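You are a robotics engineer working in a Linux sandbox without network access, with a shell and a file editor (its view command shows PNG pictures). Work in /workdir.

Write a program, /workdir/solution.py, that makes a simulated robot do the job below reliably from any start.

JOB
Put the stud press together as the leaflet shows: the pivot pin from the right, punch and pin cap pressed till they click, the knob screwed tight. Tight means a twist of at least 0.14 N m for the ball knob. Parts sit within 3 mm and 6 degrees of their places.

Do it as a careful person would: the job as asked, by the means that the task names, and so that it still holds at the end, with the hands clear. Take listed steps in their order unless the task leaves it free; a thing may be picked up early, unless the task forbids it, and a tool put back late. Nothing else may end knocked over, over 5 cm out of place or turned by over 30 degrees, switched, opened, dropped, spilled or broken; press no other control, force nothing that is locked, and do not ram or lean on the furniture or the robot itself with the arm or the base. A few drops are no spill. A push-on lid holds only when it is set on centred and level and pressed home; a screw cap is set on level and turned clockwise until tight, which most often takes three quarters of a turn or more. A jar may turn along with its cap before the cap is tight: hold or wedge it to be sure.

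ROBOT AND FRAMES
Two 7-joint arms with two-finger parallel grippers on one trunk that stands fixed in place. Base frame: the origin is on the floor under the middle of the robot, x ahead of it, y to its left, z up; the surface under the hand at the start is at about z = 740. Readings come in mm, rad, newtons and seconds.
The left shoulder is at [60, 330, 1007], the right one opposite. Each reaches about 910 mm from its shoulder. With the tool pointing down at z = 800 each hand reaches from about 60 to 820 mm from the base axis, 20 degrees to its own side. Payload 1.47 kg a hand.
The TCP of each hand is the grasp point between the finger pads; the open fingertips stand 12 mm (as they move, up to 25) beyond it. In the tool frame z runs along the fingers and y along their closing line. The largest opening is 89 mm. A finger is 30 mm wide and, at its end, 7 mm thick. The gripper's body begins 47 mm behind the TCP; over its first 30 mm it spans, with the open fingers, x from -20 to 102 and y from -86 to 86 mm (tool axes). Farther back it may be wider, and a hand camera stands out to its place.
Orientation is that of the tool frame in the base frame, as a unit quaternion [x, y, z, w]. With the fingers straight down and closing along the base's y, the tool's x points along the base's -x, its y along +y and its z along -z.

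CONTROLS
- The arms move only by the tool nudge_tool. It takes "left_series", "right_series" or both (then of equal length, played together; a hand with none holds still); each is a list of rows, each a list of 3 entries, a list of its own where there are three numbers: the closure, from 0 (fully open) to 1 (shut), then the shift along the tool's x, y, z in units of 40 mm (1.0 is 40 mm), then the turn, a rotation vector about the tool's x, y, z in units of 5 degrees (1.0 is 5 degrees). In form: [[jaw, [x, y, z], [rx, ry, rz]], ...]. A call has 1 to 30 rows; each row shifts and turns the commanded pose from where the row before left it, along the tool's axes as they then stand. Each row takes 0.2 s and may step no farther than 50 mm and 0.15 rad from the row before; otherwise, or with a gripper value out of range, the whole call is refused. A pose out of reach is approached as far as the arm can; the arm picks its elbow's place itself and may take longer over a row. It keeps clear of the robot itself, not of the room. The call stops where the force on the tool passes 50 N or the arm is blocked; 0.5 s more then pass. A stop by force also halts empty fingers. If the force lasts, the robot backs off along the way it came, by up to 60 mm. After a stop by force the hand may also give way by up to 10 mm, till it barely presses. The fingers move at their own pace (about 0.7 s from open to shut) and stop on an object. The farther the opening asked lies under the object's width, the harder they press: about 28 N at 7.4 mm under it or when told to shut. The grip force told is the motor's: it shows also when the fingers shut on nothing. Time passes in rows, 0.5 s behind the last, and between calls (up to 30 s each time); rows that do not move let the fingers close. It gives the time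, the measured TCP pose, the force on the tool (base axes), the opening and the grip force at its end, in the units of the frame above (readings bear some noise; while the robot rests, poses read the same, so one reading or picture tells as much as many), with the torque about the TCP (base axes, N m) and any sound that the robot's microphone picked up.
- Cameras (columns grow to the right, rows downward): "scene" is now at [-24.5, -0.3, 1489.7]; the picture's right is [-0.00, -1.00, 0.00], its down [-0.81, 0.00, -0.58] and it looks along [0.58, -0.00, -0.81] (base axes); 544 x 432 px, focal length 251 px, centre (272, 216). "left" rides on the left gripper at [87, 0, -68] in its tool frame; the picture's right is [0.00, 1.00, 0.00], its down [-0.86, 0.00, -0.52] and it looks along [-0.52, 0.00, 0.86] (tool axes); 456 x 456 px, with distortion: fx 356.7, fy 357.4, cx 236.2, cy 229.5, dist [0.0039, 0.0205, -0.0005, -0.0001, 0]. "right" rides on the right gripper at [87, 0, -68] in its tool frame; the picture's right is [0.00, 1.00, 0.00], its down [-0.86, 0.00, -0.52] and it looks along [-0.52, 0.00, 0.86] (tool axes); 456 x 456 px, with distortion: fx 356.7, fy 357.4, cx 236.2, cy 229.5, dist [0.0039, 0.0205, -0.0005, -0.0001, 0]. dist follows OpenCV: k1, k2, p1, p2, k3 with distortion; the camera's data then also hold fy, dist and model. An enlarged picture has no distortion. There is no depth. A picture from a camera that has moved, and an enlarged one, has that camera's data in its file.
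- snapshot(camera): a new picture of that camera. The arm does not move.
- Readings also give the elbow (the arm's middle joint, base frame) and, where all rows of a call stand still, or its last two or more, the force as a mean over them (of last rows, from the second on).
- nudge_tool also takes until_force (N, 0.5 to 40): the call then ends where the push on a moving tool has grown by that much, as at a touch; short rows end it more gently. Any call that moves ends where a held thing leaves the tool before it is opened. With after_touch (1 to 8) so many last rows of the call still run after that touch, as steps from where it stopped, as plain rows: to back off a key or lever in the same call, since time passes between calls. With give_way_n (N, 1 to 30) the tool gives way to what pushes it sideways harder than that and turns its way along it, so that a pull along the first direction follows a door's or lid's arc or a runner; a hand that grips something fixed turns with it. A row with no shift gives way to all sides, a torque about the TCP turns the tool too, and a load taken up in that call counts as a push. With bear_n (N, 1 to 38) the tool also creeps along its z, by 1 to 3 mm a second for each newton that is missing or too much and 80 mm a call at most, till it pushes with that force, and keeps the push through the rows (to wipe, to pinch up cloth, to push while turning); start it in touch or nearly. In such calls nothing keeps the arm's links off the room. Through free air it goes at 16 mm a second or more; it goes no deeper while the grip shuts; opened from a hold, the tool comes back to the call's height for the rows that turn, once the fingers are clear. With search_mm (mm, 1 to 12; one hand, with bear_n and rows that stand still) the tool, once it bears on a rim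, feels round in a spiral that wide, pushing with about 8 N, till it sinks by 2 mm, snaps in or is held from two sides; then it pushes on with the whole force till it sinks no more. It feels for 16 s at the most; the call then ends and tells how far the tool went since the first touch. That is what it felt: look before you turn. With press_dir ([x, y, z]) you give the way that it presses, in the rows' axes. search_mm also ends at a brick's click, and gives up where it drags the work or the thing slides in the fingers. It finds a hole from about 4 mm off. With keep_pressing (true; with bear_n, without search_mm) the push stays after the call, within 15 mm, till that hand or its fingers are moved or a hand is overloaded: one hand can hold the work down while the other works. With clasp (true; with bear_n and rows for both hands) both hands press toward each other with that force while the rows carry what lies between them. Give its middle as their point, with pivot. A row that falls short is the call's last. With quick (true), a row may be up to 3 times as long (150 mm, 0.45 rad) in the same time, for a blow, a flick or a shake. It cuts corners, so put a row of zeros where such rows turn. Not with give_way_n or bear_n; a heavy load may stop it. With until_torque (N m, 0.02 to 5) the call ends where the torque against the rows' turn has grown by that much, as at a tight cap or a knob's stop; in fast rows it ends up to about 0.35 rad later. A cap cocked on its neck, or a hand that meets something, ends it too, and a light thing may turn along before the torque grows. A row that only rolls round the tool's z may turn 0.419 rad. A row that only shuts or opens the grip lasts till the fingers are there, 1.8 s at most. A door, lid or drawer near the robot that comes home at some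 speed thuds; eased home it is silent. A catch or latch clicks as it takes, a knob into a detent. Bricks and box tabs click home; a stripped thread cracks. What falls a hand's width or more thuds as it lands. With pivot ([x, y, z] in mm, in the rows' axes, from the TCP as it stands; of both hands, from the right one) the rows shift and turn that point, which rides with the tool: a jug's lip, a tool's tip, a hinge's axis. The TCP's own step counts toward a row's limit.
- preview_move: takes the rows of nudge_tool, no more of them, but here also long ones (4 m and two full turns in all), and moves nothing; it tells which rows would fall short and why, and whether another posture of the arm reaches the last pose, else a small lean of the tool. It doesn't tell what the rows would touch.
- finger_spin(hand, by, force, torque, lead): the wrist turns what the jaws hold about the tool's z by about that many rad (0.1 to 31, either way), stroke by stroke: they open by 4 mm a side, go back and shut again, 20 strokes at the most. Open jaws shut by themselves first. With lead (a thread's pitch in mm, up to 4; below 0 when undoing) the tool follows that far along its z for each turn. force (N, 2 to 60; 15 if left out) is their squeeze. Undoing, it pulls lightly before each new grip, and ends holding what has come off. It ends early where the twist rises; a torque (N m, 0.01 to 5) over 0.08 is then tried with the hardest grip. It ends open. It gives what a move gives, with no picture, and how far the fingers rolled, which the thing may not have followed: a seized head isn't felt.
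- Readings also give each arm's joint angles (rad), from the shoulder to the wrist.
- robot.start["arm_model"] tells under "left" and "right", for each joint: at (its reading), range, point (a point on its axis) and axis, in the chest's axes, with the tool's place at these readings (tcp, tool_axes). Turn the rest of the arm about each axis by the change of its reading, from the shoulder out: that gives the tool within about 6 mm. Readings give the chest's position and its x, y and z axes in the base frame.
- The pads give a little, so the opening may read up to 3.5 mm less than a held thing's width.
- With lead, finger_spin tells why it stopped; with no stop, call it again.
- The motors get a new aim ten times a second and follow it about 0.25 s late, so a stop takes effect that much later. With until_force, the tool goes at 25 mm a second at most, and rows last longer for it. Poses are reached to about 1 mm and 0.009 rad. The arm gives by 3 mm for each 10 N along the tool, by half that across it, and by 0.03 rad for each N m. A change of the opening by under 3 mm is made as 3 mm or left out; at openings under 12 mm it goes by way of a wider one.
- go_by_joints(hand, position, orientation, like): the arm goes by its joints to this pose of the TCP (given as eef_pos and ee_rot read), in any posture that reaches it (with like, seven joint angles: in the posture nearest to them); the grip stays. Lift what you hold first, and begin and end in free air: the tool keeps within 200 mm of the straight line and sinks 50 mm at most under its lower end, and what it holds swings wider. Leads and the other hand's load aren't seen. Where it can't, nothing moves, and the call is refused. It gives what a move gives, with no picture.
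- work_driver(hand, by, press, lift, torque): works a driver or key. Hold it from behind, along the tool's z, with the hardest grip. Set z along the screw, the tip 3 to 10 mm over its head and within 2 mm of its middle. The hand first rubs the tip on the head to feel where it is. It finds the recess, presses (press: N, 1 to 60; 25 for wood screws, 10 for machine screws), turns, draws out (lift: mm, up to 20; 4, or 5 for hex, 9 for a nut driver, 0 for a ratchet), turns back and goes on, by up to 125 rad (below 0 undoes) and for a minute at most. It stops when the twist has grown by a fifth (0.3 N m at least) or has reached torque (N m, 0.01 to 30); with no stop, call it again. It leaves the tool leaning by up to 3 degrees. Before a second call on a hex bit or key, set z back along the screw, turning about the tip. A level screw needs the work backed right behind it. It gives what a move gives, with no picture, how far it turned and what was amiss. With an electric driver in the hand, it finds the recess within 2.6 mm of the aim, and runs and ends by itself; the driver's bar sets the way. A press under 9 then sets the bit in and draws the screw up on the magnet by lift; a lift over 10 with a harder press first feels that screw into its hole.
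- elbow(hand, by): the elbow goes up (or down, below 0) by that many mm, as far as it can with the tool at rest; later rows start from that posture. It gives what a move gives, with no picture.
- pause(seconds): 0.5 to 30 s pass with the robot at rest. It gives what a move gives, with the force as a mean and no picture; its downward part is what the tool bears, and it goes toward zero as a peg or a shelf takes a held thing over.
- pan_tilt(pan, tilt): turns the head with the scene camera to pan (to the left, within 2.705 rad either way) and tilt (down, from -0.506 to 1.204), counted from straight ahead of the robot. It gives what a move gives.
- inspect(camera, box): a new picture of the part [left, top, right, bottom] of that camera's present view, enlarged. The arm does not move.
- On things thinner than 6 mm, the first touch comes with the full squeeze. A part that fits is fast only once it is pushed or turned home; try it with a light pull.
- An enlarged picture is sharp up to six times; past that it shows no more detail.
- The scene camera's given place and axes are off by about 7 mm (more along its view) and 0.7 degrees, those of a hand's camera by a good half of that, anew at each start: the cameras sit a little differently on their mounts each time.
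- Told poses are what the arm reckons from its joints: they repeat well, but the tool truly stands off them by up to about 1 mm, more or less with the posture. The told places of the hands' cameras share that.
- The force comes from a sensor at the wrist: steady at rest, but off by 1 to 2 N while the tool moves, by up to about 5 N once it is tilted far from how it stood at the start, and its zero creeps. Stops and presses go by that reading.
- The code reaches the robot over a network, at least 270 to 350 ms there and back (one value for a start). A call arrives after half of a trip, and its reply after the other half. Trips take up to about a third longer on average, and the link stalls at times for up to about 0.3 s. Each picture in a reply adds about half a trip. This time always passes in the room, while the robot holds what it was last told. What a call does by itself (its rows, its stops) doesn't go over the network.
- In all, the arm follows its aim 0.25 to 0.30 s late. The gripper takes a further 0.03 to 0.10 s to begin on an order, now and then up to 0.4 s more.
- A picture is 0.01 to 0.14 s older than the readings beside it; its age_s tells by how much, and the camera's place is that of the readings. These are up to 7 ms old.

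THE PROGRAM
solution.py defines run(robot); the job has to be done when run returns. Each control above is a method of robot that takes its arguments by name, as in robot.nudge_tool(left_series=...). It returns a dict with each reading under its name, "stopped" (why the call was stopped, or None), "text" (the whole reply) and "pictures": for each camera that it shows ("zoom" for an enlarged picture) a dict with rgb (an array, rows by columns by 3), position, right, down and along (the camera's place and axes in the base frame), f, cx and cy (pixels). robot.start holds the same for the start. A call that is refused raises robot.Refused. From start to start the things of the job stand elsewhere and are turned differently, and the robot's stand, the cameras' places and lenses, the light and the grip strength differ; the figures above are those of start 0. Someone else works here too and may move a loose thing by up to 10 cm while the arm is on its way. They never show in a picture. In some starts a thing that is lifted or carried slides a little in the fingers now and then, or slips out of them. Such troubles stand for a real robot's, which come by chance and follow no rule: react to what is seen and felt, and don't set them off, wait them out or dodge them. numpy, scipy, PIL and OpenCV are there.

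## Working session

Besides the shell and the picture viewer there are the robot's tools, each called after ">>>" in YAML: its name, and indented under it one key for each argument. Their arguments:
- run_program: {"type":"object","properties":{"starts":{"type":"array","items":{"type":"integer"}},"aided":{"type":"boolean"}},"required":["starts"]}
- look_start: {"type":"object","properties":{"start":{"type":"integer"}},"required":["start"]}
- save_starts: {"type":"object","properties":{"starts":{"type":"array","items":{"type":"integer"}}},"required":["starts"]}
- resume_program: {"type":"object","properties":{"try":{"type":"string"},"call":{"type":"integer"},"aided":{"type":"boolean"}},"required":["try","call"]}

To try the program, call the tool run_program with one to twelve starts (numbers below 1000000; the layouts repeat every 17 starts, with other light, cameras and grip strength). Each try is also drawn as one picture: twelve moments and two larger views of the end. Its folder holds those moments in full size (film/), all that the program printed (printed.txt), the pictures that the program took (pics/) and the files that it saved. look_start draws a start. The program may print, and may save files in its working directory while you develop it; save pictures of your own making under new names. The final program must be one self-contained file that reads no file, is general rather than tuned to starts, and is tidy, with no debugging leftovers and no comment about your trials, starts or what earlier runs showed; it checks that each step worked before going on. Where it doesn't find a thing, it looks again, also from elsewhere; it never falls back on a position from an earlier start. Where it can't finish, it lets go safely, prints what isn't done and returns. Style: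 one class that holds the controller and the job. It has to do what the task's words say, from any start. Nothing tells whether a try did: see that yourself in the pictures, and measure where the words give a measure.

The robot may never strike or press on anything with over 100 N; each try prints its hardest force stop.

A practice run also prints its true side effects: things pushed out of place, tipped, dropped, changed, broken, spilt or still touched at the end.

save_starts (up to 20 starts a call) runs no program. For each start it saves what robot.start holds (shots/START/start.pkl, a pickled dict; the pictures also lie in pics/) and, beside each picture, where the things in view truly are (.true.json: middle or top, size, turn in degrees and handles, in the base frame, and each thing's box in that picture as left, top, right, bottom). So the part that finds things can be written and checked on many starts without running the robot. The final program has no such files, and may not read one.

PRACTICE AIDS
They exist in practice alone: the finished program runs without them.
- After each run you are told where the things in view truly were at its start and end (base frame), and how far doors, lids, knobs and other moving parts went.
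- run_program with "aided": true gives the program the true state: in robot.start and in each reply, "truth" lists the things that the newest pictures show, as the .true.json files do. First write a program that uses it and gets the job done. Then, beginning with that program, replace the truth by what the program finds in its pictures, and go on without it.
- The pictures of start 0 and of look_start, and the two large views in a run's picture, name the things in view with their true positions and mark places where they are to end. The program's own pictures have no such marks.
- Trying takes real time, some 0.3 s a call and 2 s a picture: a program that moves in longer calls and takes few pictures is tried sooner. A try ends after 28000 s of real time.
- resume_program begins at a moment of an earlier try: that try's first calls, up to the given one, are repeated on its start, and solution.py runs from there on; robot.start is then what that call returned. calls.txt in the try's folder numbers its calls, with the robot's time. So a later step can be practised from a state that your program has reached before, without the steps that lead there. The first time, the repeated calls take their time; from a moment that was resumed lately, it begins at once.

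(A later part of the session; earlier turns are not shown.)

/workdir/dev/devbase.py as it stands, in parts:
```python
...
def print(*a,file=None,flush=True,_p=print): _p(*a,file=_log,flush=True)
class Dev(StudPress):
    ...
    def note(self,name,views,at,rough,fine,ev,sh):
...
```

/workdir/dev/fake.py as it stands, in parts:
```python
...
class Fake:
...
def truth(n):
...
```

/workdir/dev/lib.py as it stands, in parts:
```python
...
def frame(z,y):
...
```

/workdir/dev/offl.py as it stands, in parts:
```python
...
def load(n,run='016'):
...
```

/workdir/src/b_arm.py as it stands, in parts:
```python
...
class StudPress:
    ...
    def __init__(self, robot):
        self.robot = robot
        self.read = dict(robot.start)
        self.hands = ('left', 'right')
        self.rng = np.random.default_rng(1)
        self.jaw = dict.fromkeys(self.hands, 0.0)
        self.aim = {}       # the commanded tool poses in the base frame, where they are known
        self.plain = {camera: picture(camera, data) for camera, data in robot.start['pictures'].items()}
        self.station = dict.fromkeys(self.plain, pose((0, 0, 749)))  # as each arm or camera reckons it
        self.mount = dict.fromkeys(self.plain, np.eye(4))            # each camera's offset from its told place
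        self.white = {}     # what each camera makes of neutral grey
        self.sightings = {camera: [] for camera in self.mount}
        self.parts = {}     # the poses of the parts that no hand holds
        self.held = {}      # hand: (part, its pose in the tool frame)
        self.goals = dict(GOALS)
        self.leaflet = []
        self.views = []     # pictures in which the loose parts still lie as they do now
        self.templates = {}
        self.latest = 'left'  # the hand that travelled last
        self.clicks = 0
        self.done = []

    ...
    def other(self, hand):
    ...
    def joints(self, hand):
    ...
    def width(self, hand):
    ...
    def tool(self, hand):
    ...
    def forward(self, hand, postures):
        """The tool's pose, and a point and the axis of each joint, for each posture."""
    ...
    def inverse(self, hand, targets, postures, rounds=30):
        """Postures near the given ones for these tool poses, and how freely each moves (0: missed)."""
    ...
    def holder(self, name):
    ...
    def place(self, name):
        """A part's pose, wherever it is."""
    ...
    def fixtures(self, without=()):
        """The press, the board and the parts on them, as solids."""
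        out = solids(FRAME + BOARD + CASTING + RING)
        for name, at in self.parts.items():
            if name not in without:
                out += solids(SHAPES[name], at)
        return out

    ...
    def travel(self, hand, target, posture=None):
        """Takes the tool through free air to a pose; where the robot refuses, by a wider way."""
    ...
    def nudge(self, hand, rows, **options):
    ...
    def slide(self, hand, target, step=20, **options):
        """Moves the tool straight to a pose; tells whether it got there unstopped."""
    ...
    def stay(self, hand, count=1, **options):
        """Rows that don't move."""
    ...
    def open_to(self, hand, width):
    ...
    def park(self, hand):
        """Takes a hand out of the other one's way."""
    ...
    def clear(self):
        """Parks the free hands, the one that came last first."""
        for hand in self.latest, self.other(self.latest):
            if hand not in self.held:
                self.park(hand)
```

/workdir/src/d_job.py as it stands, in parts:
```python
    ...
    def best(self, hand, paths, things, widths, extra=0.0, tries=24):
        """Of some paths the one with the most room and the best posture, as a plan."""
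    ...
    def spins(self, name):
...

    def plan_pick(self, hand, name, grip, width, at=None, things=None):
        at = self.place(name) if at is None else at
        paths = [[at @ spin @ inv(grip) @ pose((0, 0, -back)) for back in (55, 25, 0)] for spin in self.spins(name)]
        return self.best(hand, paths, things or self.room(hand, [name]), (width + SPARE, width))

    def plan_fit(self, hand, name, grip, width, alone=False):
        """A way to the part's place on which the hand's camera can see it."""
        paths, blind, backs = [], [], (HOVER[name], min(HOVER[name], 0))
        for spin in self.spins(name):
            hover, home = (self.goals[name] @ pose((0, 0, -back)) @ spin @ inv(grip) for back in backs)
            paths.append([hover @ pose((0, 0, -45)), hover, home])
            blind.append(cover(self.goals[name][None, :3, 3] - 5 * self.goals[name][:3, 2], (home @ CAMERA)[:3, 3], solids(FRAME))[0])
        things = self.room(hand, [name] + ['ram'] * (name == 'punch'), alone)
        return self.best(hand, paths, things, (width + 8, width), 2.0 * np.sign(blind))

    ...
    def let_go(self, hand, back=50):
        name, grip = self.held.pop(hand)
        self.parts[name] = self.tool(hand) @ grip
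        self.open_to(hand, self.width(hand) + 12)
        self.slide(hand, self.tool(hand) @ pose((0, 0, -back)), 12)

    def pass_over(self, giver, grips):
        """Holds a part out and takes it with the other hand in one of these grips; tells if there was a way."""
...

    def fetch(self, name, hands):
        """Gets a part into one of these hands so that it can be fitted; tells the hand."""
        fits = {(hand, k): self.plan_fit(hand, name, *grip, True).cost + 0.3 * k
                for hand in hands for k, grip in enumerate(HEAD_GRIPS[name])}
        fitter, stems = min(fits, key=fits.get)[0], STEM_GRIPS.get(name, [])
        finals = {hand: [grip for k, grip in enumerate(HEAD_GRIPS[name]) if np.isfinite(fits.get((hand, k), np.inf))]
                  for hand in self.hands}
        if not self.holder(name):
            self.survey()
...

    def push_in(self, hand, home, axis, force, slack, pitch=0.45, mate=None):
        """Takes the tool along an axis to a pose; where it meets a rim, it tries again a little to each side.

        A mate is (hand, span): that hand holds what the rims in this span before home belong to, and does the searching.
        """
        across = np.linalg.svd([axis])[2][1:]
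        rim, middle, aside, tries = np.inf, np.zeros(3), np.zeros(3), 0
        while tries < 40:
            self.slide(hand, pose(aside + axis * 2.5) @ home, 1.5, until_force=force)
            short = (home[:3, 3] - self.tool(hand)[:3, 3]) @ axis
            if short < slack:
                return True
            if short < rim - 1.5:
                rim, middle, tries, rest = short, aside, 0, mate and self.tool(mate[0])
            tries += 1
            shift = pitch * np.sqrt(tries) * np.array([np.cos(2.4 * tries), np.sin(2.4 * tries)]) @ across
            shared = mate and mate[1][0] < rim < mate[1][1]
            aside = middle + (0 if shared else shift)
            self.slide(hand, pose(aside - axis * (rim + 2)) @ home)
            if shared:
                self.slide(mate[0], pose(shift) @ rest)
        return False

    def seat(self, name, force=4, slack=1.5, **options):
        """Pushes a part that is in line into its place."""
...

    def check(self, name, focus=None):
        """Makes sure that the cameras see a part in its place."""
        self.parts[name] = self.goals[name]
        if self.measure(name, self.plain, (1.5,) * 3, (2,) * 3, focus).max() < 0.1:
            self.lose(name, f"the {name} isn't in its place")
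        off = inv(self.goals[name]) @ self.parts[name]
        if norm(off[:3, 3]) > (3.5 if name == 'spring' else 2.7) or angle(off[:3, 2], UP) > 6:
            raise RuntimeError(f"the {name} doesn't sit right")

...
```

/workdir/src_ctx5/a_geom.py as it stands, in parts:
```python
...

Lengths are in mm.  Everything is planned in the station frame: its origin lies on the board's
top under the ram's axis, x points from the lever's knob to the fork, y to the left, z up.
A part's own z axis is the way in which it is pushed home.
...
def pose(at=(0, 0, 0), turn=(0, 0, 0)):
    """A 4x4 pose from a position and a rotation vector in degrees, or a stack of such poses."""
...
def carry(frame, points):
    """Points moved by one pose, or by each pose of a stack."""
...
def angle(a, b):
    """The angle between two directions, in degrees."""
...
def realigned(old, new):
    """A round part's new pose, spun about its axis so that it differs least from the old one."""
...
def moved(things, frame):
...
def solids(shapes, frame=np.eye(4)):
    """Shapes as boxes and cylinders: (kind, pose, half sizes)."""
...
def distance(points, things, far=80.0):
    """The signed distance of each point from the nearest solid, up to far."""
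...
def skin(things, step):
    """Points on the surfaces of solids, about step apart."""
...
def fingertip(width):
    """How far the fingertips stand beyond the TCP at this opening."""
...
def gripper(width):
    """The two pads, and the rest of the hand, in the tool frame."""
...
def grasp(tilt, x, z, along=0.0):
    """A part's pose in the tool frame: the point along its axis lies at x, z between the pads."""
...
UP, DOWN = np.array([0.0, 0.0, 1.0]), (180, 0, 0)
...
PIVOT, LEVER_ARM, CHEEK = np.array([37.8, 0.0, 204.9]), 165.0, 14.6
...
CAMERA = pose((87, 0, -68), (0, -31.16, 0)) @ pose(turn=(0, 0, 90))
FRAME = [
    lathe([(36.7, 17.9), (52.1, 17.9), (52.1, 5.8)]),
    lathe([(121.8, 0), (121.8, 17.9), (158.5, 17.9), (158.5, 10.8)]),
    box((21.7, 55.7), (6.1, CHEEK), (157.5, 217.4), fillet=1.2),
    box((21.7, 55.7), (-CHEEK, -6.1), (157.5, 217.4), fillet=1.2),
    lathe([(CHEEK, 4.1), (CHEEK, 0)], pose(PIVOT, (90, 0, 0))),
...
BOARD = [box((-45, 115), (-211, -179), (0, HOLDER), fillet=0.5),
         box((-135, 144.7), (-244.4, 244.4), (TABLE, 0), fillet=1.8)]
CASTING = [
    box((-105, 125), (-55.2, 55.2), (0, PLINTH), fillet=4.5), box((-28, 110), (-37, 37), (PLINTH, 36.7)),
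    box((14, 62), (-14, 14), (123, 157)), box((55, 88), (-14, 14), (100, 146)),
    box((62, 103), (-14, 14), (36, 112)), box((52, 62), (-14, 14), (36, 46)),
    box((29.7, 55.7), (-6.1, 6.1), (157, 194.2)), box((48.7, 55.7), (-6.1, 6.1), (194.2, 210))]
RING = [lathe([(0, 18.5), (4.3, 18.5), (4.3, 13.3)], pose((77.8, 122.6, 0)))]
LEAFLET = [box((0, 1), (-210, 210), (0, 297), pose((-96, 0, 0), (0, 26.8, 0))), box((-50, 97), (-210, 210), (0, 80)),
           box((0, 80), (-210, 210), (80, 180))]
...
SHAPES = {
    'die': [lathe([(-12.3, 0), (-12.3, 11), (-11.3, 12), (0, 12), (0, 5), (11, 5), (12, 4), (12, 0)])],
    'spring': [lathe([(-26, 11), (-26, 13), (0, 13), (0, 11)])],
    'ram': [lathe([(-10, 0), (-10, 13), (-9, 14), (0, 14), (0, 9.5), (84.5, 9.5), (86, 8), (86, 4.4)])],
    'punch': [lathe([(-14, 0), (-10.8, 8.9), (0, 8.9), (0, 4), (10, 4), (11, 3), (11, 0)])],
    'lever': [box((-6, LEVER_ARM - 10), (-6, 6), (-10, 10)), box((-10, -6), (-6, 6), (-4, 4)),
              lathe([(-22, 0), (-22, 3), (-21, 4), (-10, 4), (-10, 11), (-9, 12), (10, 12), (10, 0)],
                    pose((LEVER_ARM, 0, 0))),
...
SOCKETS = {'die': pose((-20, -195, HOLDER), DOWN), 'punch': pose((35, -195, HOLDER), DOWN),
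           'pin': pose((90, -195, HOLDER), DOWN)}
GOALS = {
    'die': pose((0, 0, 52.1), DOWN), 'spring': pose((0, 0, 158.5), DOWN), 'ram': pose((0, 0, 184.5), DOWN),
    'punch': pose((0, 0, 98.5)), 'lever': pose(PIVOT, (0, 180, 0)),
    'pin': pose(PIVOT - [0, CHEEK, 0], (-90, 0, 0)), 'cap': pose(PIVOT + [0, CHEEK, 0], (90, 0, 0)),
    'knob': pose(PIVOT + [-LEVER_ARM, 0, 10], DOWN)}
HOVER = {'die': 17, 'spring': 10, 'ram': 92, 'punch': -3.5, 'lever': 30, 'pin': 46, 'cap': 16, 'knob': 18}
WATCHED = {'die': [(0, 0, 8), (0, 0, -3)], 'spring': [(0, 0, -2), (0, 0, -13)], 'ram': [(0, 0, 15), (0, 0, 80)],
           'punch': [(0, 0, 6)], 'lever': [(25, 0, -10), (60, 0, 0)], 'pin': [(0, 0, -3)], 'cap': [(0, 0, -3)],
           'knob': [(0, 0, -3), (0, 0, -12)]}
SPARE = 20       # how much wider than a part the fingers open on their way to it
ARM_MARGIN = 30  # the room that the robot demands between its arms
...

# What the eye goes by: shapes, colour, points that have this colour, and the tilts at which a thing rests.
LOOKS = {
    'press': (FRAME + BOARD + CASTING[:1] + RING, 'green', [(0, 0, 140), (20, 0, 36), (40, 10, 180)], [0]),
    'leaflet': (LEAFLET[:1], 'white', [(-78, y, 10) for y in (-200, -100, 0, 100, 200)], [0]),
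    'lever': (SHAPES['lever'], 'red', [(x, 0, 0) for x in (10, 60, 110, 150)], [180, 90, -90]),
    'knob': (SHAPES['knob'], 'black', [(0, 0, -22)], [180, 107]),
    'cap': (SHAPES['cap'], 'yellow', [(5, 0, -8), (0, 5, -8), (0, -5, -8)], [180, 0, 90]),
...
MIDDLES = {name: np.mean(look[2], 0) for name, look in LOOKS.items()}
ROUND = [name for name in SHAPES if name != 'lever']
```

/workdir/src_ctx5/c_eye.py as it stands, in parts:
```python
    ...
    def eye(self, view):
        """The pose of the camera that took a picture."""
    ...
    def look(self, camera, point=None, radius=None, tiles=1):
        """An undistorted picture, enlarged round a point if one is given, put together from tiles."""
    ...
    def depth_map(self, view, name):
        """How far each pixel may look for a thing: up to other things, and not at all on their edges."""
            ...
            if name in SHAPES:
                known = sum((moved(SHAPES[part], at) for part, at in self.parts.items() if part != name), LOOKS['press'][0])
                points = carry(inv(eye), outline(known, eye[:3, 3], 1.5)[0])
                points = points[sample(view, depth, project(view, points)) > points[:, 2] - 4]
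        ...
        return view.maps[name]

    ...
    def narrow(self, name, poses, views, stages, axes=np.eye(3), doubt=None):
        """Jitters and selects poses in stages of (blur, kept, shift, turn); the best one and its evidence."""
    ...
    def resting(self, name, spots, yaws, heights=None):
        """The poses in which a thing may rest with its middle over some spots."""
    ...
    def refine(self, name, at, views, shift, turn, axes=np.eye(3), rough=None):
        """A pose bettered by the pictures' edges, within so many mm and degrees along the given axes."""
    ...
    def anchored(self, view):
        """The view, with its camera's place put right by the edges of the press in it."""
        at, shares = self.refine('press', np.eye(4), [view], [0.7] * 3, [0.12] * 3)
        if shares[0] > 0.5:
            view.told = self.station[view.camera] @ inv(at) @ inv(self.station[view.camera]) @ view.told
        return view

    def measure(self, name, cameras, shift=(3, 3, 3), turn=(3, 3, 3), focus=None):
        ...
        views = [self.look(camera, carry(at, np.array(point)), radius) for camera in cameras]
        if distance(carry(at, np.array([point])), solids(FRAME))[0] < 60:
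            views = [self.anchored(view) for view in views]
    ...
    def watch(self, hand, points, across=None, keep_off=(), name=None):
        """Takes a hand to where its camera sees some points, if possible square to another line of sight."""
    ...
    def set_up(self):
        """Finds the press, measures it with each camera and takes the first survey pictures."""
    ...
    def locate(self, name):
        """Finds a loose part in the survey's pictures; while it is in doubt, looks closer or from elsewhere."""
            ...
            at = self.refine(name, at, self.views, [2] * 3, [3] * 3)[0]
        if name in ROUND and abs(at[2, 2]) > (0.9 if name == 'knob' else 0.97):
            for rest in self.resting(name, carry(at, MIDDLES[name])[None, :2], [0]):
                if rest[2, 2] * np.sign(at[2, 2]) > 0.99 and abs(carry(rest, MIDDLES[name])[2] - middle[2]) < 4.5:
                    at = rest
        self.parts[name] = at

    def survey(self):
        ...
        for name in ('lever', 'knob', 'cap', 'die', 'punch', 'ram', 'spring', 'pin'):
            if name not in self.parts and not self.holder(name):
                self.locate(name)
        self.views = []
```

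View /tmp/m.png

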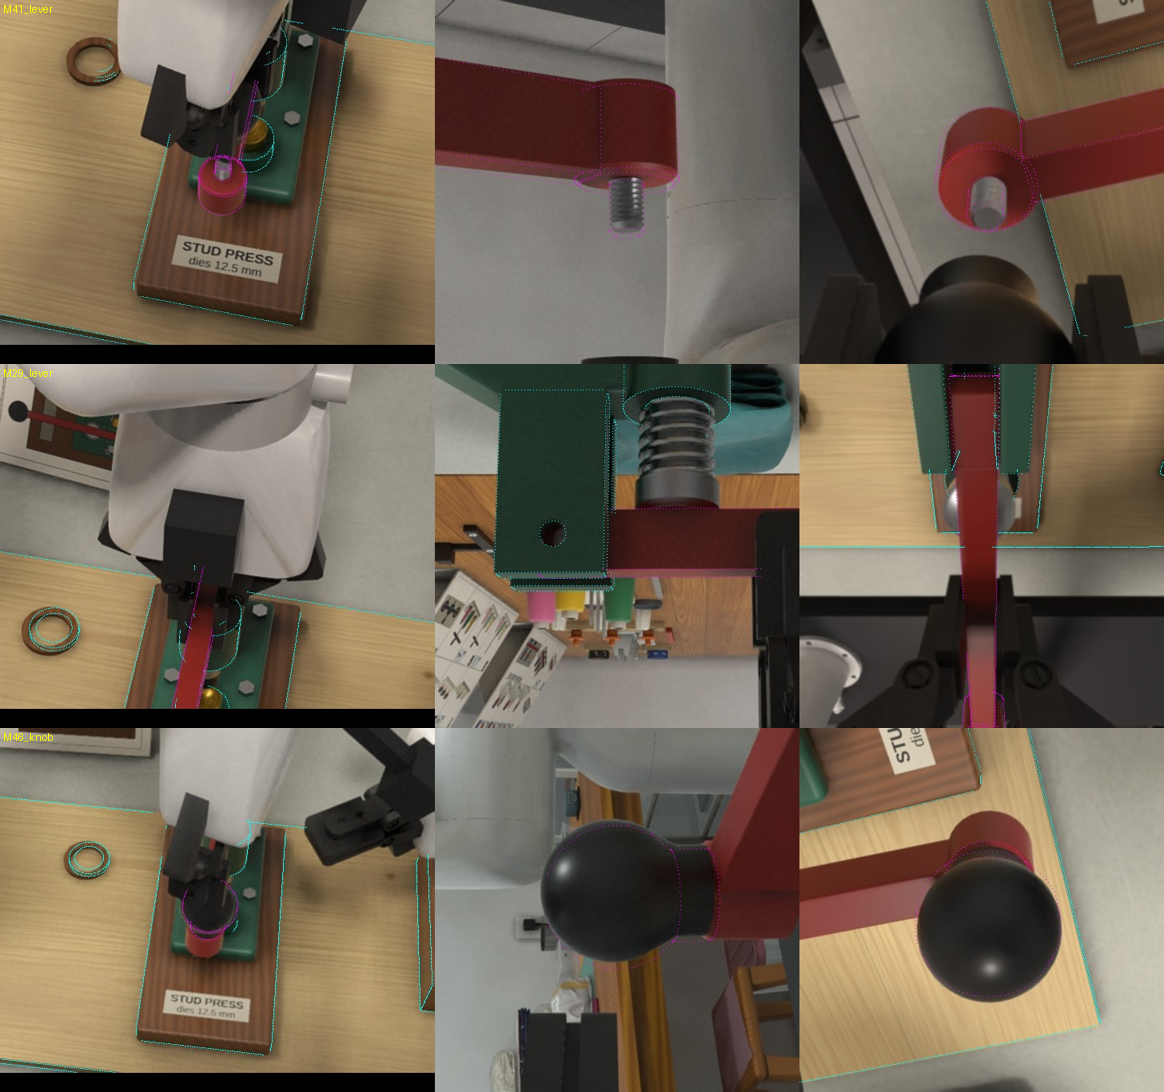

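```bash
cd /workdir && python3 - <<'EOF'
def sub(p,*pairs):
    s=open(p).read()
    for a,b in pairs:
        assert s.count(a)==1,(p,a,s.count(a))
        s=s.replace(a,b)
    open(p,'w').write(s)
s=open('src/a_geom.py').read()
old=s[s.index("SPARE = 20"):s.index("# What the eye goes by")]
new='''SPARE = 12       # how much wider than a part the fingers open on their way to it
ARM_MARGIN = 30  # the room that the robot demands between its arms
TWIST = 0.18     # N m with which the knob is tightened
# Grips as (the part's pose in the tool frame, its width there), the preferred ones first.  A part can be
# fitted from a grip on its head; a grip on its stem serves to pass it to the other hand the right way round.
HEAD_GRIPS = {
    'die': [(grasp(-70, -20.2, 16), 24), (grasp(-80, -18.7, 15), 24), (grasp(-90, -17, 15), 24), (grasp(0, 0, 26.5), 24),
            (grasp(-60, -17, 20), 24), (grasp(60, 17, 20), 24), (grasp(90, 17, 16), 24)],
    'spring': [(grasp(0, x, 32), 26) for x in (0, -8, 8)] + [(grasp(90 * s, 18 * s, 16), 26) for s in (-1, 1)],
    'ram': [(grasp(0, 0, 25.5), 28)],
    'punch': [(grasp(90, 18, 17.5), 17.6), (grasp(0, 0, 26.5), 17.6), (grasp(-90, -18, 17.5), 17.6)]
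             + [(grasp(65 * s, 16 * s, 21), 17.6) for s in (-1, 1)],
    'lever': [(pose((-s * x, 0, 17), (0, 0, 90 - 90 * s)), 12) for x in (75, 105, 130) for s in (-1, 1)]
             + [(pose((-x, 0, 20), (90 * s, 0, 0)), 20) for x in (90, 120) for s in (-1, 1)],
    'pin': [(grasp(0, 0, 26.5), 20)] + [(grasp(tilt * s, 17.5 * s, 17.5), 20) for tilt in (80, 90) for s in (-1, 1)],
    'cap': [(grasp(0, x, z), 18) for x in (0, -9, 9) for z in (27, 32)]
           + [(grasp(90 * s, 17.5 * s, 18.5), 18) for s in (-1, 1)],
    'knob': [(grasp(0, x, z, -22), 34) for x, z in ((0, 8), (0, 15))]}
STEM_GRIPS = {
    'die': [(grasp(180, 0, 26.5), 10)],
    'ram': [(grasp(180, 0, 0, 86), 19)] + [(grasp(87 * s, 0, 16, along), 19) for along in (36, 55) for s in (-1, 1)],
    'punch': [(grasp(180, 0, 26.5), 8)],
    'pin': [(grasp(180, 0, 0, 40), 8)],
    'cap': [(grasp(180, x, 18.5), 18) for x in (0, -9, 9)],
    'knob': [(grasp(tilt * s, x * s, 14, -22), 34) for tilt, x in ((75, 9), (90, 0)) for s in (-1, 1)]}

'''
sub('src/a_geom.py',(old,new),
 ("(-10, 11), (-9, 12), (10, 12)","(-10, 10.3), (-8.3, 12), (10, 12)"),
 ("    'leaflet': (LEAFLET[:1]","    'frame': (FRAME + CASTING[:1], 'green', [(0, 0, 140), (20, 0, 36), (40, 10, 180)], [0]),\n    'leaflet': (LEAFLET[:1]"),
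 ("Everything is planned in the station frame: its origin lies on the board's\ntop under the ram's axis,","Everything is planned in the station frame: its origin lies on the board's\ntop, where the ram's axis meets it at the start,"))
sub('src/b_arm.py',
 ("        self.goals = dict(GOALS)\n","        self.frame = np.eye(4)  # the pose of the press, which stands loose on its board\n        self.goals = dict(GOALS)\n"),
 ("out = solids(FRAME + BOARD + CASTING + RING)","out = solids(FRAME + CASTING, self.frame) + solids(BOARD + RING)"),
 ('''        """Parks the free hands, the one that came last first."""
        for hand in self.latest, self.other(self.latest):
            if hand not in self.held:
                self.park(hand)''','''        """Parks both hands, the one that came last first."""
        for hand in self.latest, self.other(self.latest):
            self.park(hand)'''))
sub('src/c_eye.py',
 ("for part, at in self.parts.items() if part != name), LOOKS['press'][0])",
  "for part, at in self.parts.items() if part != name),\n                            moved(LOOKS['frame'][0], self.frame) + BOARD + RING)"),
 ('''        at, shares = self.refine('press', np.eye(4), [view], [0.7] * 3, [0.12] * 3)
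        if shares[0] > 0.5:
            view.told = self.station[view.camera] @ inv(at) @ inv(self.station[view.camera]) @ view.told
        return view
''','''        at, shares = self.refine('frame', self.frame, [view], [0.7] * 3, [0.12] * 3)
        if shares[0] > 0.5:
            station = self.station[view.camera]
            view.told = station @ self.frame @ inv(at) @ inv(station) @ view.told
        return view

    def follow_frame(self):
        """Notes how far the press has been pushed, and with it all that belongs on it."""
        view, shift, turn = self.look('scene', (10, 0, 100), 170), np.array([3, 3, 0.01]), np.array([0.01, 0.01, 1.5])
        rough, _ = self.narrow('frame', self.frame[None], [view], [(3, 20, shift, turn), (1, 1, shift / 3, turn / 3)])
        at, shares = self.refine('frame', self.frame, [view], shift, turn, rough=rough)
        self.note('frame', [view], self.frame, rough, at, _, shares)
        if shares[0] > 0.6:
            change, self.frame = at @ inv(self.frame), at
            self.goals = {name: change @ goal for name, goal in self.goals.items()}
            self.parts.update({name: change @ self.parts[name] for name in self.done})
'''),
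 ("solids(FRAME))[0] < 60:","solids(FRAME, self.frame))[0] < 60:"),
 ('''        if name in ROUND and abs(at[2, 2]) > (0.9 if name == 'knob' else 0.97):
            for rest in self.resting(name, carry(at, MIDDLES[name])[None, :2], [0]):
                if rest[2, 2] * np.sign(at[2, 2]) > 0.99 and abs(carry(rest, MIDDLES[name])[2] - middle[2]) < 4.5:
                    at = rest
        self.parts[name] = at
''','''        self.parts[name] = self.settled(name, at)

    def settled(self, name, at):
        """The resting pose that lies close to a measured one, if there is one."""
        middle, (x, y, _) = carry(at, MIDDLES[name]), at[:3, 2]
        yaw = np.arctan2(x, -y) if name in ROUND else np.arctan2(at[1, 0], at[0, 0])
        for rest in self.resting(name, middle[None, :2], [np.degrees(yaw)]):
            if (angle(rest[:3, 2], at[:3, 2]) < {'knob': 25, 'lever': 3}.get(name, 12 if abs(rest[2, 2]) > 0.99 else 5)
                    and norm(carry(rest, MIDDLES[name]) - middle) < 4.5 and abs(rest[2, 0] - at[2, 0]) < 0.03 + (name in ROUND)):
                return rest
        return at
'''),
 ("            if name not in self.parts and not self.holder(name):\n                self.locate(name)\n        self.views = []","            if name not in self.parts and not self.holder(name):\n                self.locate(name)\n        self.views = []"))
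s=open('src/d_job.py').read()
head=s[:s.index("    def fetch(self")]
tail='''    def lay_down(self, hand):
        """Sets what a hand holds down on a free spot of the board, or into its socket."""
        (name, grip), things = self.held[hand], self.room(hand)
        rests = self.resting(name, np.mgrid[-100:120:25, -150:220:25].reshape(2, -1).T, np.arange(0, 360, 30))
        points = carry(rests, skin(solids(SHAPES[name]), 12))
        room = distance(points + UP * 14, solids(BOARD[:1]) + [t for t in self.fixtures() if t[2][1] < 200], 40).min(1)
        stable = (abs(rests[:, 2, 2]) > 0.99) | (rests[:, 2, 2] < 0)
        rests = rests[(room > 20) & stable & (abs(points[..., :2]).max(1) < (132, 240)).all(1)]
        tools = np.array([rest @ spin @ inv(grip) for rest in rests for spin in self.spins(name)]).reshape(-1, 4, 4)
        tools = list(self.rng.permutation(tools[tools[:, 2, 2] < -0.85])[:200])
        tools += [SOCKETS[name] @ spin @ inv(grip) for spin in self.spins(name) if name in SOCKETS]
        plan = self.best(hand, [[pose(UP * 55) @ tool, tool] for tool in tools], things, [self.width(hand) + SPARE],
                         np.array([norm(tool[:2, 3] + (60, 0)) / 100 for tool in tools]))
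        if plan.path is None:
            raise RuntimeError(f'no room to lay the {name} down')
        self.travel(hand, plan.path[0], plan.posture)
        self.push_in(hand, plan.path[1], -UP, 3, 4)
        self.let_go(hand)

    def fitting_grips(self, name, hands):
        """The grips from which these hands can fit a part, as (cost, hand, grip)."""
        ways = [(self.plan_fit(hand, name, *grip, True).cost + 0.3 * k, hand, grip)
                for hand in hands for k, grip in enumerate(HEAD_GRIPS[name])]
        return [way for way in ways if np.isfinite(way[0])]

    def easiest(self, name, ways):
        """Of some (cost, hand, grip) the hand and grip that take a part best; None if there's no room for any."""
        costs = [np.inf if hand in self.held else cost + self.plan_pick(hand, name, *grip, alone=True).cost
                 for cost, hand, grip in ways]
        return ways[np.argmin(costs)][1:] if np.isfinite(min(costs + [np.inf])) else None

    def fetch(self, name, hands):
        """Gets a part into one of these hands so that it can be fitted; tells the hand."""
        fitting, stems = self.fitting_grips(name, hands), STEM_GRIPS.get(name, [])
        finals = {hand: [grip for _, fitter, grip in fitting if fitter == hand] for hand in self.hands}
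        for _ in range(7):
            hand = self.holder(name)
            if not hand:
                fits = {hand: min([cost for cost, fitter, _ in fitting if fitter == hand] + [8]) for hand in self.hands}
                way = self.easiest(name, fitting) or not self.held and (
                    self.easiest(name, [(fits[self.other(hand)], hand, grip) for hand in self.hands for grip in stems])
                    or self.easiest(name, [(fits[hand], hand, grip) for hand in self.hands for grip in HEAD_GRIPS[name]]))
                if not way:
                    raise RuntimeError(f'no hand can take the {name}')
                hand, grip = way
                if not self.held:
                    self.park(self.other(hand))
                self.pick(hand, name, *grip)
                self.slide(hand, pose(UP * 55) @ self.tool(hand))
            grip = self.held[hand][1]
            if any(angle(grip[:3, 2], final[:3, 2]) < 25 and norm(grip[:3, 3] - final[:3, 3]) < 12 for final, _ in finals[hand]):
                return hand
            if not (self.pass_over(hand, finals[self.other(hand)]) or self.pass_over(hand, stems + HEAD_GRIPS[name])):
                self.lay_down(hand)
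        raise RuntimeError(f"the {name} can't be gripped the right way")

    # ------------------------------------------------------------ fitting parts

    def tool_for(self, name, back):
        """The tool's pose that holds a part so many mm before its place."""
        hand, goal = self.holder(name), self.goals[name] @ pose((0, 0, -back))
        return (realigned(self.place(name), goal) if name in ROUND else goal) @ inv(self.held[hand][1])

    def sits(self, name, short=0):
        """Whether a part is in its place, or in line and no more than so many mm short of it."""
        off = inv(self.goals[name]) @ self.place(name)
        off[2, 3] -= np.clip(off[2, 3], -short, 0)
        return norm(off[:3, 3]) < (3.5 if name == 'spring' else 2.7) and angle(off[:3, 2], UP) < 6

    def present(self, name, backs=(20, 0), focus=None):
        """Holds a part in line before its place, as the cameras see it from each distance back."""
        hand = self.holder(name)
        helper = self.other(hand)
        if helper not in self.held:
            self.park(helper)
        plan = self.plan_fit(hand, name, self.held[hand][1], self.width(hand))
        if plan.path is None:
            raise RuntimeError(f'no room to fit the {name}')
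        self.travel(hand, plan.path[0], plan.posture)
        self.slide(hand, plan.path[1] @ pose((0, 0, -backs[0])))
        if helper not in self.held:
            swept = [solid for tool in plan.path for solid in solids(sum(gripper(self.width(hand) + SPARE), []), tool)]
            points = carry(np.array([self.place(name), self.goals[name]]), np.array(WATCHED[name], float)).reshape(-1, 3)
            self.watch(helper, points, points[0] - (self.tool(hand) @ CAMERA)[:3, 3], swept, name)
        if name == 'knob':
            self.measure('lever', self.plain, (0.5, 1.5, 0.7), (0.5, 0.5, 1), ((130, 0, -10), 62))
            self.goals[name] = pose(carry(self.parts['lever'], np.array([LEVER_ARM, 0, -10])), DOWN)
        for back, size in zip(backs, (1, 0.4)):
            if size < 1:
                self.slide(hand, self.tool_for(name, HOVER[name]) @ pose((0, 0, -back)), 8)
            self.measure(name, self.plain, np.multiply((3, 1, 3), size), np.multiply((1.5, 4, 1.5), size), focus)
        self.slide(hand, self.tool_for(name, HOVER[name]) @ pose((0, 0, -backs[-1])), 8)

'''
keep=s[s.index("    def push_in(self"):s.index("    def check(self")]
rest='''    def check(self, name, short=0):
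        """Makes sure that the cameras see a part in its place; if they don't, one looks from close by."""
        for again in False, True:
            self.parts[name] = self.goals[name]
            if again:
                self.clear()
                self.follow_frame()
                hand = 'left' if name == 'cap' or 'right' in self.held else 'right'
                self.watch(hand, carry(self.goals[name], np.array(WATCHED[name], float)), name=name)
            seen = self.measure(name, self.plain, (1.5,) * 3, (2,) * 3).max() > 0.1
            if seen and self.sits(name, short):
                return
        if name in self.done:
            self.done.remove(name)
        if not seen:
            del self.parts[name]
        raise RuntimeError(f"the {name} isn't in its place")

    def together(self, *rows):
        """Moves both hands at once through rows of {hand: shift}."""
        self.aim.clear()
        self.call('nudge_tool', **{
            hand + '_series': [[self.jaw[hand], (row[hand] @ self.tool(hand)[:3, :3] / 40).tolist(), [0, 0, 0]] for row in rows]
            for hand in self.hands})

    def touch(self, hand, name):
        """Sets the shut fingertips on a part's head."""
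        plan = self.plan_pick(hand, name, grasp(0, 0, fingertip(0) - SHAPES[name][0][2][0, 0]), 0)
        if plan.path is None:
            raise RuntimeError(f'the {hand} hand finds no room at the {name}')
        self.open_to(hand, 0)
        self.travel(hand, plan.path[0], plan.posture)
        self.slide(hand, plan.path[-1] @ pose((0, 0, -8)))
        self.slide(hand, plan.path[-1] @ pose((0, 0, 3)), 1.5, until_force=2.5)

    # ------------------------------------------------------------ the leaflet's steps

    def drop_in(self, name):
        """Sets the die, the spring or the ram into its place from above."""
        hand = self.fetch(name, self.hands)
        self.present(name)
        self.seat(name, pitch=0.6)
        self.let_go(hand)
        self.check(name)

    def fit_punch(self, name):
        """One hand holds the punch under the lifted ram, the other sets the ram down on it, and both push."""
        if self.holder(name):  # a push in vain leaves it too deep between the pads
            self.pass_over(self.holder(name), STEM_GRIPS[name])
        hand = self.fetch(name, self.hands)
        helper = self.other(hand)
        self.present(name, (30,))
        self.pick(helper, 'ram', *HEAD_GRIPS['ram'][0])
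        outside, raised, clicks = self.tool(hand), pose(UP * 19) @ self.tool(helper), self.clicks
        try:
            self.slide(helper, raised, 8)
            if not (self.slide(hand, self.tool_for(name, HOVER[name]), 6, until_force=6)
                    and self.push_in(helper, self.tool_for('ram', -HOVER[name]), -UP, 4, 3.5)):
                raise RuntimeError("the punch doesn't enter the ram")
            # Pushed slowly the punch would slide in the pads, so the push is a brisk one with a run-up.
            self.together({hand: UP * -2, helper: UP * 7})
            self.together({hand: UP * 24, helper: UP * -30}, {hand: UP * -22, helper: UP * 18})
            if self.clicks == clicks:
                raise RuntimeError("the punch doesn't click")
            self.let_go(hand, 30)
        except RuntimeError:
            self.slide(helper, raised, 8)
            self.slide(hand, outside)
            raise
        finally:
            if helper in self.held:
                self.slide(helper, self.tool_for('ram', -1), 4, until_force=4)
                self.let_go(helper)
            self.parts['ram'] = self.goals['ram']
        self.check(name)

    def fit_lever(self, name):
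        """The left hand slides the lever lengthwise into the fork and holds it while the right one sets the pin."""
        if not self.easiest('pin', self.fitting_grips('pin', ['right'])):
            if 'left' in self.held:
                self.lay_down('left')
            self.lay_down(self.fetch('pin', ['right']))
        hand, focus = self.fetch(name, ['left']), ((20, 0, 0), 60)
        self.present(name, focus=focus)
        for shift in (-33, 0, 30), (-33, 0, 3):
            self.slide(hand, pose(shift) @ self.tool_for(name, 0), 10)
        self.measure(name, self.plain, (1, 0.5, 1), (0.5, 1, 0.5), focus)
        if not self.push_in(hand, pose((-2.5, 0, 3)) @ self.tool_for(name, 0), self.frame[:3, 0], 2.5, 2.5, 0.4):
            raise RuntimeError("the lever doesn't go into the fork")
        self.measure(name, self.plain, (1, 0.3, 1), (0.5, 1, 0.3), focus)
        self.slide(hand, self.tool_for(name, 0), 1)
        self.fetch('pin', ['right'])
        self.present('pin')
        self.seat('pin', 2.5, pitch=0.3, mate=(hand, (12, 34)))
        self.let_go('right')
        self.let_go(hand)
        self.check('pin', 5)
        self.check(name)

    def fit_cap(self, name):
        """The left hand sets the cap on the pin's tip; then the fingertips of both hands squeeze the two."""
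        placed = not self.holder(name) and self.sits(name, 4)
        if not placed:
            self.fetch(name, ['left'])
            self.present(name)
        self.touch('right', 'pin')
        if not placed:
            self.seat(name, 3, 3)
            self.let_go('left')
        self.touch('left', name)
        clicks, ways = self.clicks, {'left': -self.frame[:3, 1], 'right': self.frame[:3, 1]}
        rest = {hand: self.force(hand) for hand in ways}
        for push in range(6, 37, 5):
            self.together({hand: way * 0.45 * (push - (rest[hand] - self.force(hand)) @ way) for hand, way in ways.items()})
            if self.clicks > clicks:
                break
        self.together(*[{hand: way * -15 for hand, way in ways.items()}] * 4)
        if self.clicks == clicks:
            raise RuntimeError("the cap doesn't click")
        self.check(name)
        self.check('pin')

    def fit_knob(self, name):
        """Spins the knob down its stud, tries its twist, and leaves the lever in the middle of its play."""
        if not self.holder(name) and self.sits(name, 10):
            hand, grip = self.easiest(name, self.fitting_grips(name, self.hands)) or self.lose(name, 'no room at the knob')
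            self.pick(hand, name, *grip)
        else:
            hand = self.fetch(name, self.hands)
            self.present(name)
            self.seat(name, 3, 10)
        self.park(self.other(hand))
        self.held.pop(hand)
        self.parts[name] = self.goals[name]
        self.goals[name] = pose(-self.frame[:3, 1] * carry(inv(self.frame), self.goals[name][:3, 3])[1]) @ self.goals[name]
        ball = self.goals[name] @ inv(grasp(0, 0, 14, -22))
        for _ in range(10):
            stop = self.call('finger_spin', hand=hand, by=8, force=20, torque=TWIST, lead=1.25)['stopped']
            self.aim[hand], self.jaw[hand] = None, 1 - self.width(hand) / 89
            self.slide(hand, realigned(self.tool(hand), ball), 2)
            if stop and self.twist(hand) > TWIST - 0.025:
                break
        else:
            raise RuntimeError("the knob doesn't get tight")
        self.slide(hand, self.tool(hand) @ pose((0, 0, -50)))
        self.check(name)

    def twist(self, hand):
        """The torque that the knob stands when the fingers try to turn it on."""
        start = self.tool(hand)
        self.open_to(hand, 0)
        rest = np.array(self.stay(hand, 3)[hand + '_ft_torque'])
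        for _ in range(12):
            self.nudge(hand, [[1, [0, 0, 0], [0, 0, 0.2]]] + [[1, [0, 0, 0], [0, 0, 0]]] * 2)
            torque = (self.read[hand + '_ft_torque'] - rest)[2]
            print('twist', torque, self.width(hand))
            if torque > TWIST:
                break
        self.open_to(hand, 48)
        return torque

    # ------------------------------------------------------------ the job

    def recover(self):
        """Backs both hands away from where a step went wrong."""
        for hand in self.latest, self.other(self.latest):
            name = self.held.get(hand, [None])[0]
            if name is None:
                if self.jaw[hand] == 1:
                    self.open_to(hand, self.width(hand) + SPARE)
                self.slide(hand, self.tool(hand) @ pose((0, 0, -45)), until_force=12)
                continue
            way, off = self.goals[name][:3, 2], self.place(name)[:3, 3] - self.goals[name][:3, 3]
            if norm(off) < HOVER[name] + 10 and not self.slide(
                    hand, pose(way * -(HOVER[name] + 10 + off @ way)) @ self.tool(hand), 4, until_force=8):
                self.let_go(hand)

    def assemble(self):
        """Takes the leaflet's steps in their order, each again where it fails."""
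        steps = {'die': self.drop_in, 'spring': self.drop_in, 'ram': self.drop_in, 'punch': self.fit_punch,
                 'lever': self.fit_lever, 'cap': self.fit_cap, 'knob': self.fit_knob}
        failures, doubted = collections.Counter(), None
        while len(self.done) < len(SHAPES):
            name = next(name for name in steps if name not in self.done) if self.white else 'press'
            try:
                if name == 'press':
                    self.set_up()
                    continue
                self.clear()
                for hand in [hand for hand in self.held if self.held[hand][0] != name]:
                    self.lay_down(hand)
                    self.park(hand)
                self.follow_frame()
                if doubted:
                    part, doubted = doubted, None
                    self.check(part, 5)
                    continue
                self.survey()
                if name in ('cap', 'knob') or self.holder(name) or not self.sits(name):
                    steps[name](name)
                self.done += [part for part in ([name, 'pin'] if name == 'lever' else [name]) if part not in self.done]
                self.checkpoint(name)
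            except (RuntimeError, self.robot.Refused) as trouble:
                print(f'At the {name}: {trouble}.')
                failures[name] += 1
                doubted = 'spring' if name == 'ram' and 'spring' in self.done else None
                self.safely(self.recover)
                if failures[name] > 5:
                    return

    def safely(self, action, *arguments):
        try:
            action(*arguments)
        except (RuntimeError, self.robot.Refused) as trouble:
            print(f'While clearing up: {trouble}.')

    def run(self):
        self.assemble()
        for hand in list(self.held):
            self.safely(self.lay_down, hand)
        self.safely(self.clear)
        missing = [name for name in SHAPES if name not in self.done]
        print(f"Not fitted: {', '.join(missing)}." if missing else 'The stud press is put together.')
'''
head=head.replace('''    def plan_pick(self, hand, name, grip, width, at=None, things=None):
        at = self.place(name) if at is None else at
''','''    def plan_pick(self, hand, name, grip, width, at=None, things=None, alone=False):
        at = self.place(name) if at is None else at
''').replace("things or self.room(hand, [name]), (width","things or self.room(hand, [name], alone and not self.held), (width").replace("solids(FRAME))[0])","solids(FRAME, self.frame))[0])").replace("self.open_to(hand, self.width(hand) + 12)","self.open_to(hand, self.width(hand) + SPARE)")
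open('src/d_job.py','w').write(head+tail+keep+rest)
EOF
cat > dev/kinsim.py <<'EOF'
import sys,time
exec(open('/workdir/dev/offl.py').read())
class Kin(StudPress):
    """kinematics only; vision is perfect"""
    def setq(s,h,q,T=None):
        T=s.station[h]@(s.forward(h,q[None])[0][0] if T is None else T)
        s.read[h+'_joint angles']=q.tolist(); s.read[h+'_eef_pos']=T[:3,3].tolist(); s.read[h+'_ee_rot']=Rotation.from_matrix(T[:3,:3]).as_quat().tolist()
    def ik(s,h,T,q):
        lim=s.limits; s.limits=lambda h: np.transpose(s.robot.start['arm_model'][h]['range'])+np.array([[0.05],[-0.05]])
        q2,e=s.inverse(h,T[None],q[None],25); del s.limits
        if e[0]==0: print('   IK MISS',h,T[:3,3].round()); 
        return q2[0]
    def call(s,c,**k):
        s.n=getattr(s,'n',0)+1; stop=None
        if c=='go_by_joints':
            h=k['hand']; T=np.eye(4); T[:3,:3]=Rotation.from_quat(k['orientation']).as_matrix(); T[:3,3]=k['position']; T=inv(s.station[h])@T
            s.setq(h,s.ik(h,T,np.array(k['like'])),T)
        elif c=='nudge_tool':
            for h in s.hands:
                for jaw,d,r in k.get(h+'_series',[]):
                    T=s.tool(h)@pose(np.array(d)*40,np.array(r)*5); s.setq(h,s.ik(h,T,s.joints(h)),T)
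                    s.read[h+'_grip_width']=max(89*(1-jaw),s.want.get(h,0))
            if 'left_series' in k and 'right_series' in k: s.clicks+=1
        elif c=='finger_spin': stop='twist'
        return dict(stopped=stop,text='')
    want={}
    def pick(s,h,name,grip,width):
        i=[i for i,g in enumerate(HEAD_GRIPS[name]+STEM_GRIPS.get(name,[])) if g[0] is grip]
        s.picks.append(h[0]+str(i[0])); s.want={**s.want,h:width}; super().pick(h,name,grip,width)
    def lay_down(s,h): n=s.held[h][0]; super().lay_down(h); s.picks.append('v%s'%s.parts[n][:2,3].round().astype(int).tolist())
    def let_go(s,h,back=50): s.want={**s.want,h:0}; super().let_go(h,back)
    def force(s,h): return np.zeros(3)
    def twist(s,h): return 1
    def measure(s,name,*a,**k): return np.ones(1)
    def check(s,name,short=0): s.parts[name]=s.goals[name]
    def survey(s): pass
    def follow_frame(s): pass
    def lose(s,name,t): raise RuntimeError(t)
    def checkpoint(s,name): s.out.append(f"{name}:{''.join(s.picks)}:{time.time()-s.t:.0f}"); s.t=time.time(); s.picks=[]
    def route(s,h,g,m):
        t=time.time(); w=super().route(h,g,m)
        if time.time()-t>5: print('   slow route',h,len(w),round(time.time()-t,1))
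        return w
def kin(n):
    s=Kin(Fake(n)); t=truth(n); c=t['press frame']['centre']; S=s.S0=pose((c[0]-10,c[1],749)); s.station=dict.fromkeys(s.station,S); s.picks=[]; s.out=[]; s.t=time.time()
    s.parts,s.leaflet=pickle.load(open('/workdir/dev/layouts.pkl','rb'))[n]; s.white={'scene':1}
    s.parts={k:s.settled(k,v) for k,v in s.parts.items()}
    for h in s.hands: s.open_to(h,89); s.park(h)
    return s
V=False
if __name__=='__main__':
    for n in map(int,sys.argv[1:]):
        s=kin(n); t0=time.time(); s.assemble(); s.clear()
        print(n,' '.join(s.out),s.n,round(time.time()-t0),flush=True)
EOF
export OMP_NUM_THREADS=1 OPENBLAS_NUM_THREADS=1; (timeout 570 python3 dev/kinsim.py 0 1 2 3 4 5 6 7 > /tmp/k1.txt 2>&1 &) ; timeout 570 python3 dev/kinsim.py 8 9 10 11 12 13 14 15 16 > /tmp/k2.txt 2>&1; cat /tmp/k1.txt /tmp/k2.txt
```

```text
0 die:l0:3 spring:l3:4 ram:l1r0:5 punch:r1l5r0l0:10 lever:l0r0:5 cap:l1:4 knob:l1:3 259 34
At the cap: no free way for the left arm.
At the cap: the left hand finds no room at the cap.
At the knob: no room to fit the knob.
1 die:l0:3 spring:r1:4 ram:l1r0:5 punch:r1l5r0l0:12 lever:l0r0:6 cap:l2l3l3:13 knob:l0:3 254 45
2 die:r0:3 spring:l2:3 ram:l1r0:5 punch:r1l5r0l0:12 lever:l2r0:6 cap:l1:4 knob:l1:3 237 35
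3 die:l0:3 spring:l2:3 ram:l2r0:4 punch:r1l5r0l0:10 lever:l4r0:5 cap:l1:4 knob:l1:3 243 32
At the spring: the left hand finds no room at the spring.
4 die:r0:3 spring:l2l1:5 ram:l1r0:5 punch:r1l5r0l0:10 lever:l0r0:5 cap:l1:4 knob:l1:3 252 36
5 die:r0:3 spring:l2:3 ram:l1r0:6 punch:r1l5r0l0:12 lever:l2r0:5 cap:l1:5 knob:l1:3 246 37
At the knob: no room to fit the knob.
At the knob: no room to fit the knob.
6 die:l0:3 spring:l2:4 ram:l1r0:5 punch:r1l5r0l0:12 lever:l0r0:6 cap:l1:5 knob:l1:5 239 38
7 die:l0:3 spring:l2:3 ram:l1r0:5 punch:r1l5r0l0:10 lever:l0r0:5 cap:l1:4 knob:l1:3 245 33
At the knob: no room to fit the knob.
At the knob: no room to fit the knob.
At the knob: no room to fit the knob.
At the knob: no room to fit the knob.
At the knob: no room to fit the knob.
At the knob: no room to fit the knob.
8 die:l0:3 spring:l2:3 ram:r3l0:5 punch:r1l5r0l0:11 lever:l0r0:6 cap:l1:4 240 39
At the knob: no room to fit the knob.
At the knob: no room to fit the knob.
At the knob: no room to fit the knob.
At the knob: no room to fit the knob.
At the knob: no room to fit the knob.
At the knob: no room to fit the knob.
9 die:r0:3 spring:r1:3 ram:l3r0:5 punch:r1l5r0l0:11 lever:l0r0:5 cap:l1:4 255 36
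10 die:l0:2 spring:l1:3 ram:l1r0:5 punch:r1l5r0l0:10 lever:l0r0:5 cap:l1:4 knob:l1:3 246 32
11 die:l0:3 spring:l1:3 ram:l2r0:5 punch:r1l5r0l0:10 lever:l0r0:5 cap:l1:4 knob:l1:3 247 33
12 die:l0:3 spring:l2:4 ram:r3l0:4 punch:r1l5r0l0:10 lever:l0r0:6 cap:l1:4 knob:l1:3 248 33
13 die:r3l7r0:12 spring:l2:3 ram:r1l0:5 punch:r1l5r0l0:12 lever:l0r0:6 cap:l1:5 knob:l1:3 253 47
14 die:l0:3 spring:l1:4 ram:r1l0:6 punch:r1l5r0l0:12 lever:l1r0:5 cap:r10l1:12 knob:l1:3 270 44
15 die:l0:3 spring:l1:3 ram:l1r0:5 punch:r1l5r0l0:10 lever:l0r0:5 cap:l1:4 knob:l1:3 246 34
16 die:l0:3 spring:l2:4 ram:l1r0:5 punch:r1l5r0l0:12 lever:l0r0:6 cap:l1:4 knob:l1:3 240 37
```

```bash
cd /workdir && python3 - <<'EOF'
exec(open('dev/sub.py').read()) if __import__('os').path.exists('dev/sub.py') else None
open('dev/sub.py','w').write('''def sub(p,*pairs):
    s=open(p).read()
    for a,b in pairs:
        assert s.count(a)==1,(p,a,s.count(a))
        s=s.replace(a,b)
    open(p,'w').write(s)
def between(p,a,b):
    s=open(p).read(); i=s.index(a); return s[i:s.index(b,i)]
''')
exec(open('dev/sub.py').read())
sub('src/a_geom.py',("for z in (27, 32)]","for z in (31.5, 27)]"),("[(grasp(0, x, z, -22), 34) for x, z in ((0, 8), (0, 15))]}","[(grasp(0, x, 13, -22), 34) for x in (0, -8, 8)]}"))
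sub('src/d_job.py',("*grip, True).cost + 0.3 * k, hand, grip)","*grip, True).cost + 0.8 * k, hand, grip)"))
EOF
cat > /tmp/d.py <<'EOF'
exec(open('/workdir/dev/kinsim.py').read().split("V=False")[0])
for n in (8,9,6):
    s=kin(n)
    for k in list(SHAPES)[:-1]: s.parts[k]=GOALS[k]
    print(n,s.S0[:3,3],[s.joints(h).round(1).tolist() for h in s.hands])
    for h in s.hands:
        g=HEAD_GRIPS['knob'][0]
        for alone in (True,False):
            ps=[s.plan_fit(h,'knob',*g,alone) for _ in range(3)]
            print(' ',h,alone,[round(p.cost,1) for p in ps],[p.posture.round(1).tolist() for p in ps if p.posture is not None][:1])
EOF
OMP_NUM_THREADS=1 python3 /tmp/d.py
```

```text
8 [420.  10. 749.] [[1.5, -1.3, -0.6, 2.0, -0.8, 2.2, -2.3], [1.5, -1.3, -0.6, 2.0, -0.8, 2.2, -2.4]]
  left True [np.float64(0.2), np.float64(0.2), np.float64(0.2)] [[2.3, -0.6, -1.0, 2.0, -0.5, 1.5, -2.3]]
  left False [np.float64(0.2), np.float64(0.2), np.float64(0.2)] [[2.3, -0.6, -1.0, 2.0, -0.5, 1.5, -2.3]]
  right True [np.float64(0.2), np.float64(0.2), np.float64(0.2)] [[2.2, -0.5, -1.0, 2.0, -0.4, 1.5, -2.3]]
  right False [np.float64(0.2), np.float64(0.2), np.float64(0.2)] [[2.2, -0.5, -1.0, 2.0, -0.4, 1.5, -2.3]]
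9 [420.  60. 749.] [[1.5, -1.3, -0.6, 2.0, -0.8, 2.2, -2.3], [1.5, -1.3, -0.6, 2.0, -0.8, 2.2, -2.4]]
  left True [np.float64(0.1), np.float64(0.1), np.float64(0.1)] [[2.1, -0.8, -0.9, 2.1, -0.6, 1.6, -2.2]]
  left False [np.float64(0.1), np.float64(0.1), np.float64(0.1)] [[2.1, -0.8, -0.9, 2.1, -0.6, 1.6, -2.2]]
  right True [np.float64(0.2), np.float64(0.2), np.float64(0.2)] [[1.8, -0.1, -0.7, 1.9, -0.1, 1.4, -2.3]]
  right False [np.float64(0.2), np.float64(0.2), np.float64(0.2)] [[1.4, -0.1, -0.4, 1.9, -0.0, 1.4, -2.3]]
6 [470. -40. 749.] [[1.5, -1.3, -0.6, 2.0, -0.8, 2.2, -2.3], [1.5, -1.3, -0.6, 2.0, -0.8, 2.2, -2.4]]
  left True [np.float64(0.2), np.float64(0.2), np.float64(0.2)] [[1.6, -0.1, -0.6, 1.8, -0.0, 1.4, -2.2]]
  left False [np.float64(0.2), np.float64(0.2), np.float64(0.2)] [[1.8, -0.1, -0.8, 1.8, -0.1, 1.4, -2.2]]
  right True [np.float64(0.1), np.float64(0.1), np.float64(0.1)] [[2.4, -0.8, -1.0, 2.0, -0.7, 1.7, -2.2]]
  right False [np.float64(0.1), np.float64(0.1), np.float64(0.1)] [[2.2, -0.7, -1.0, 2.0, -0.6, 1.6, -2.3]]
```

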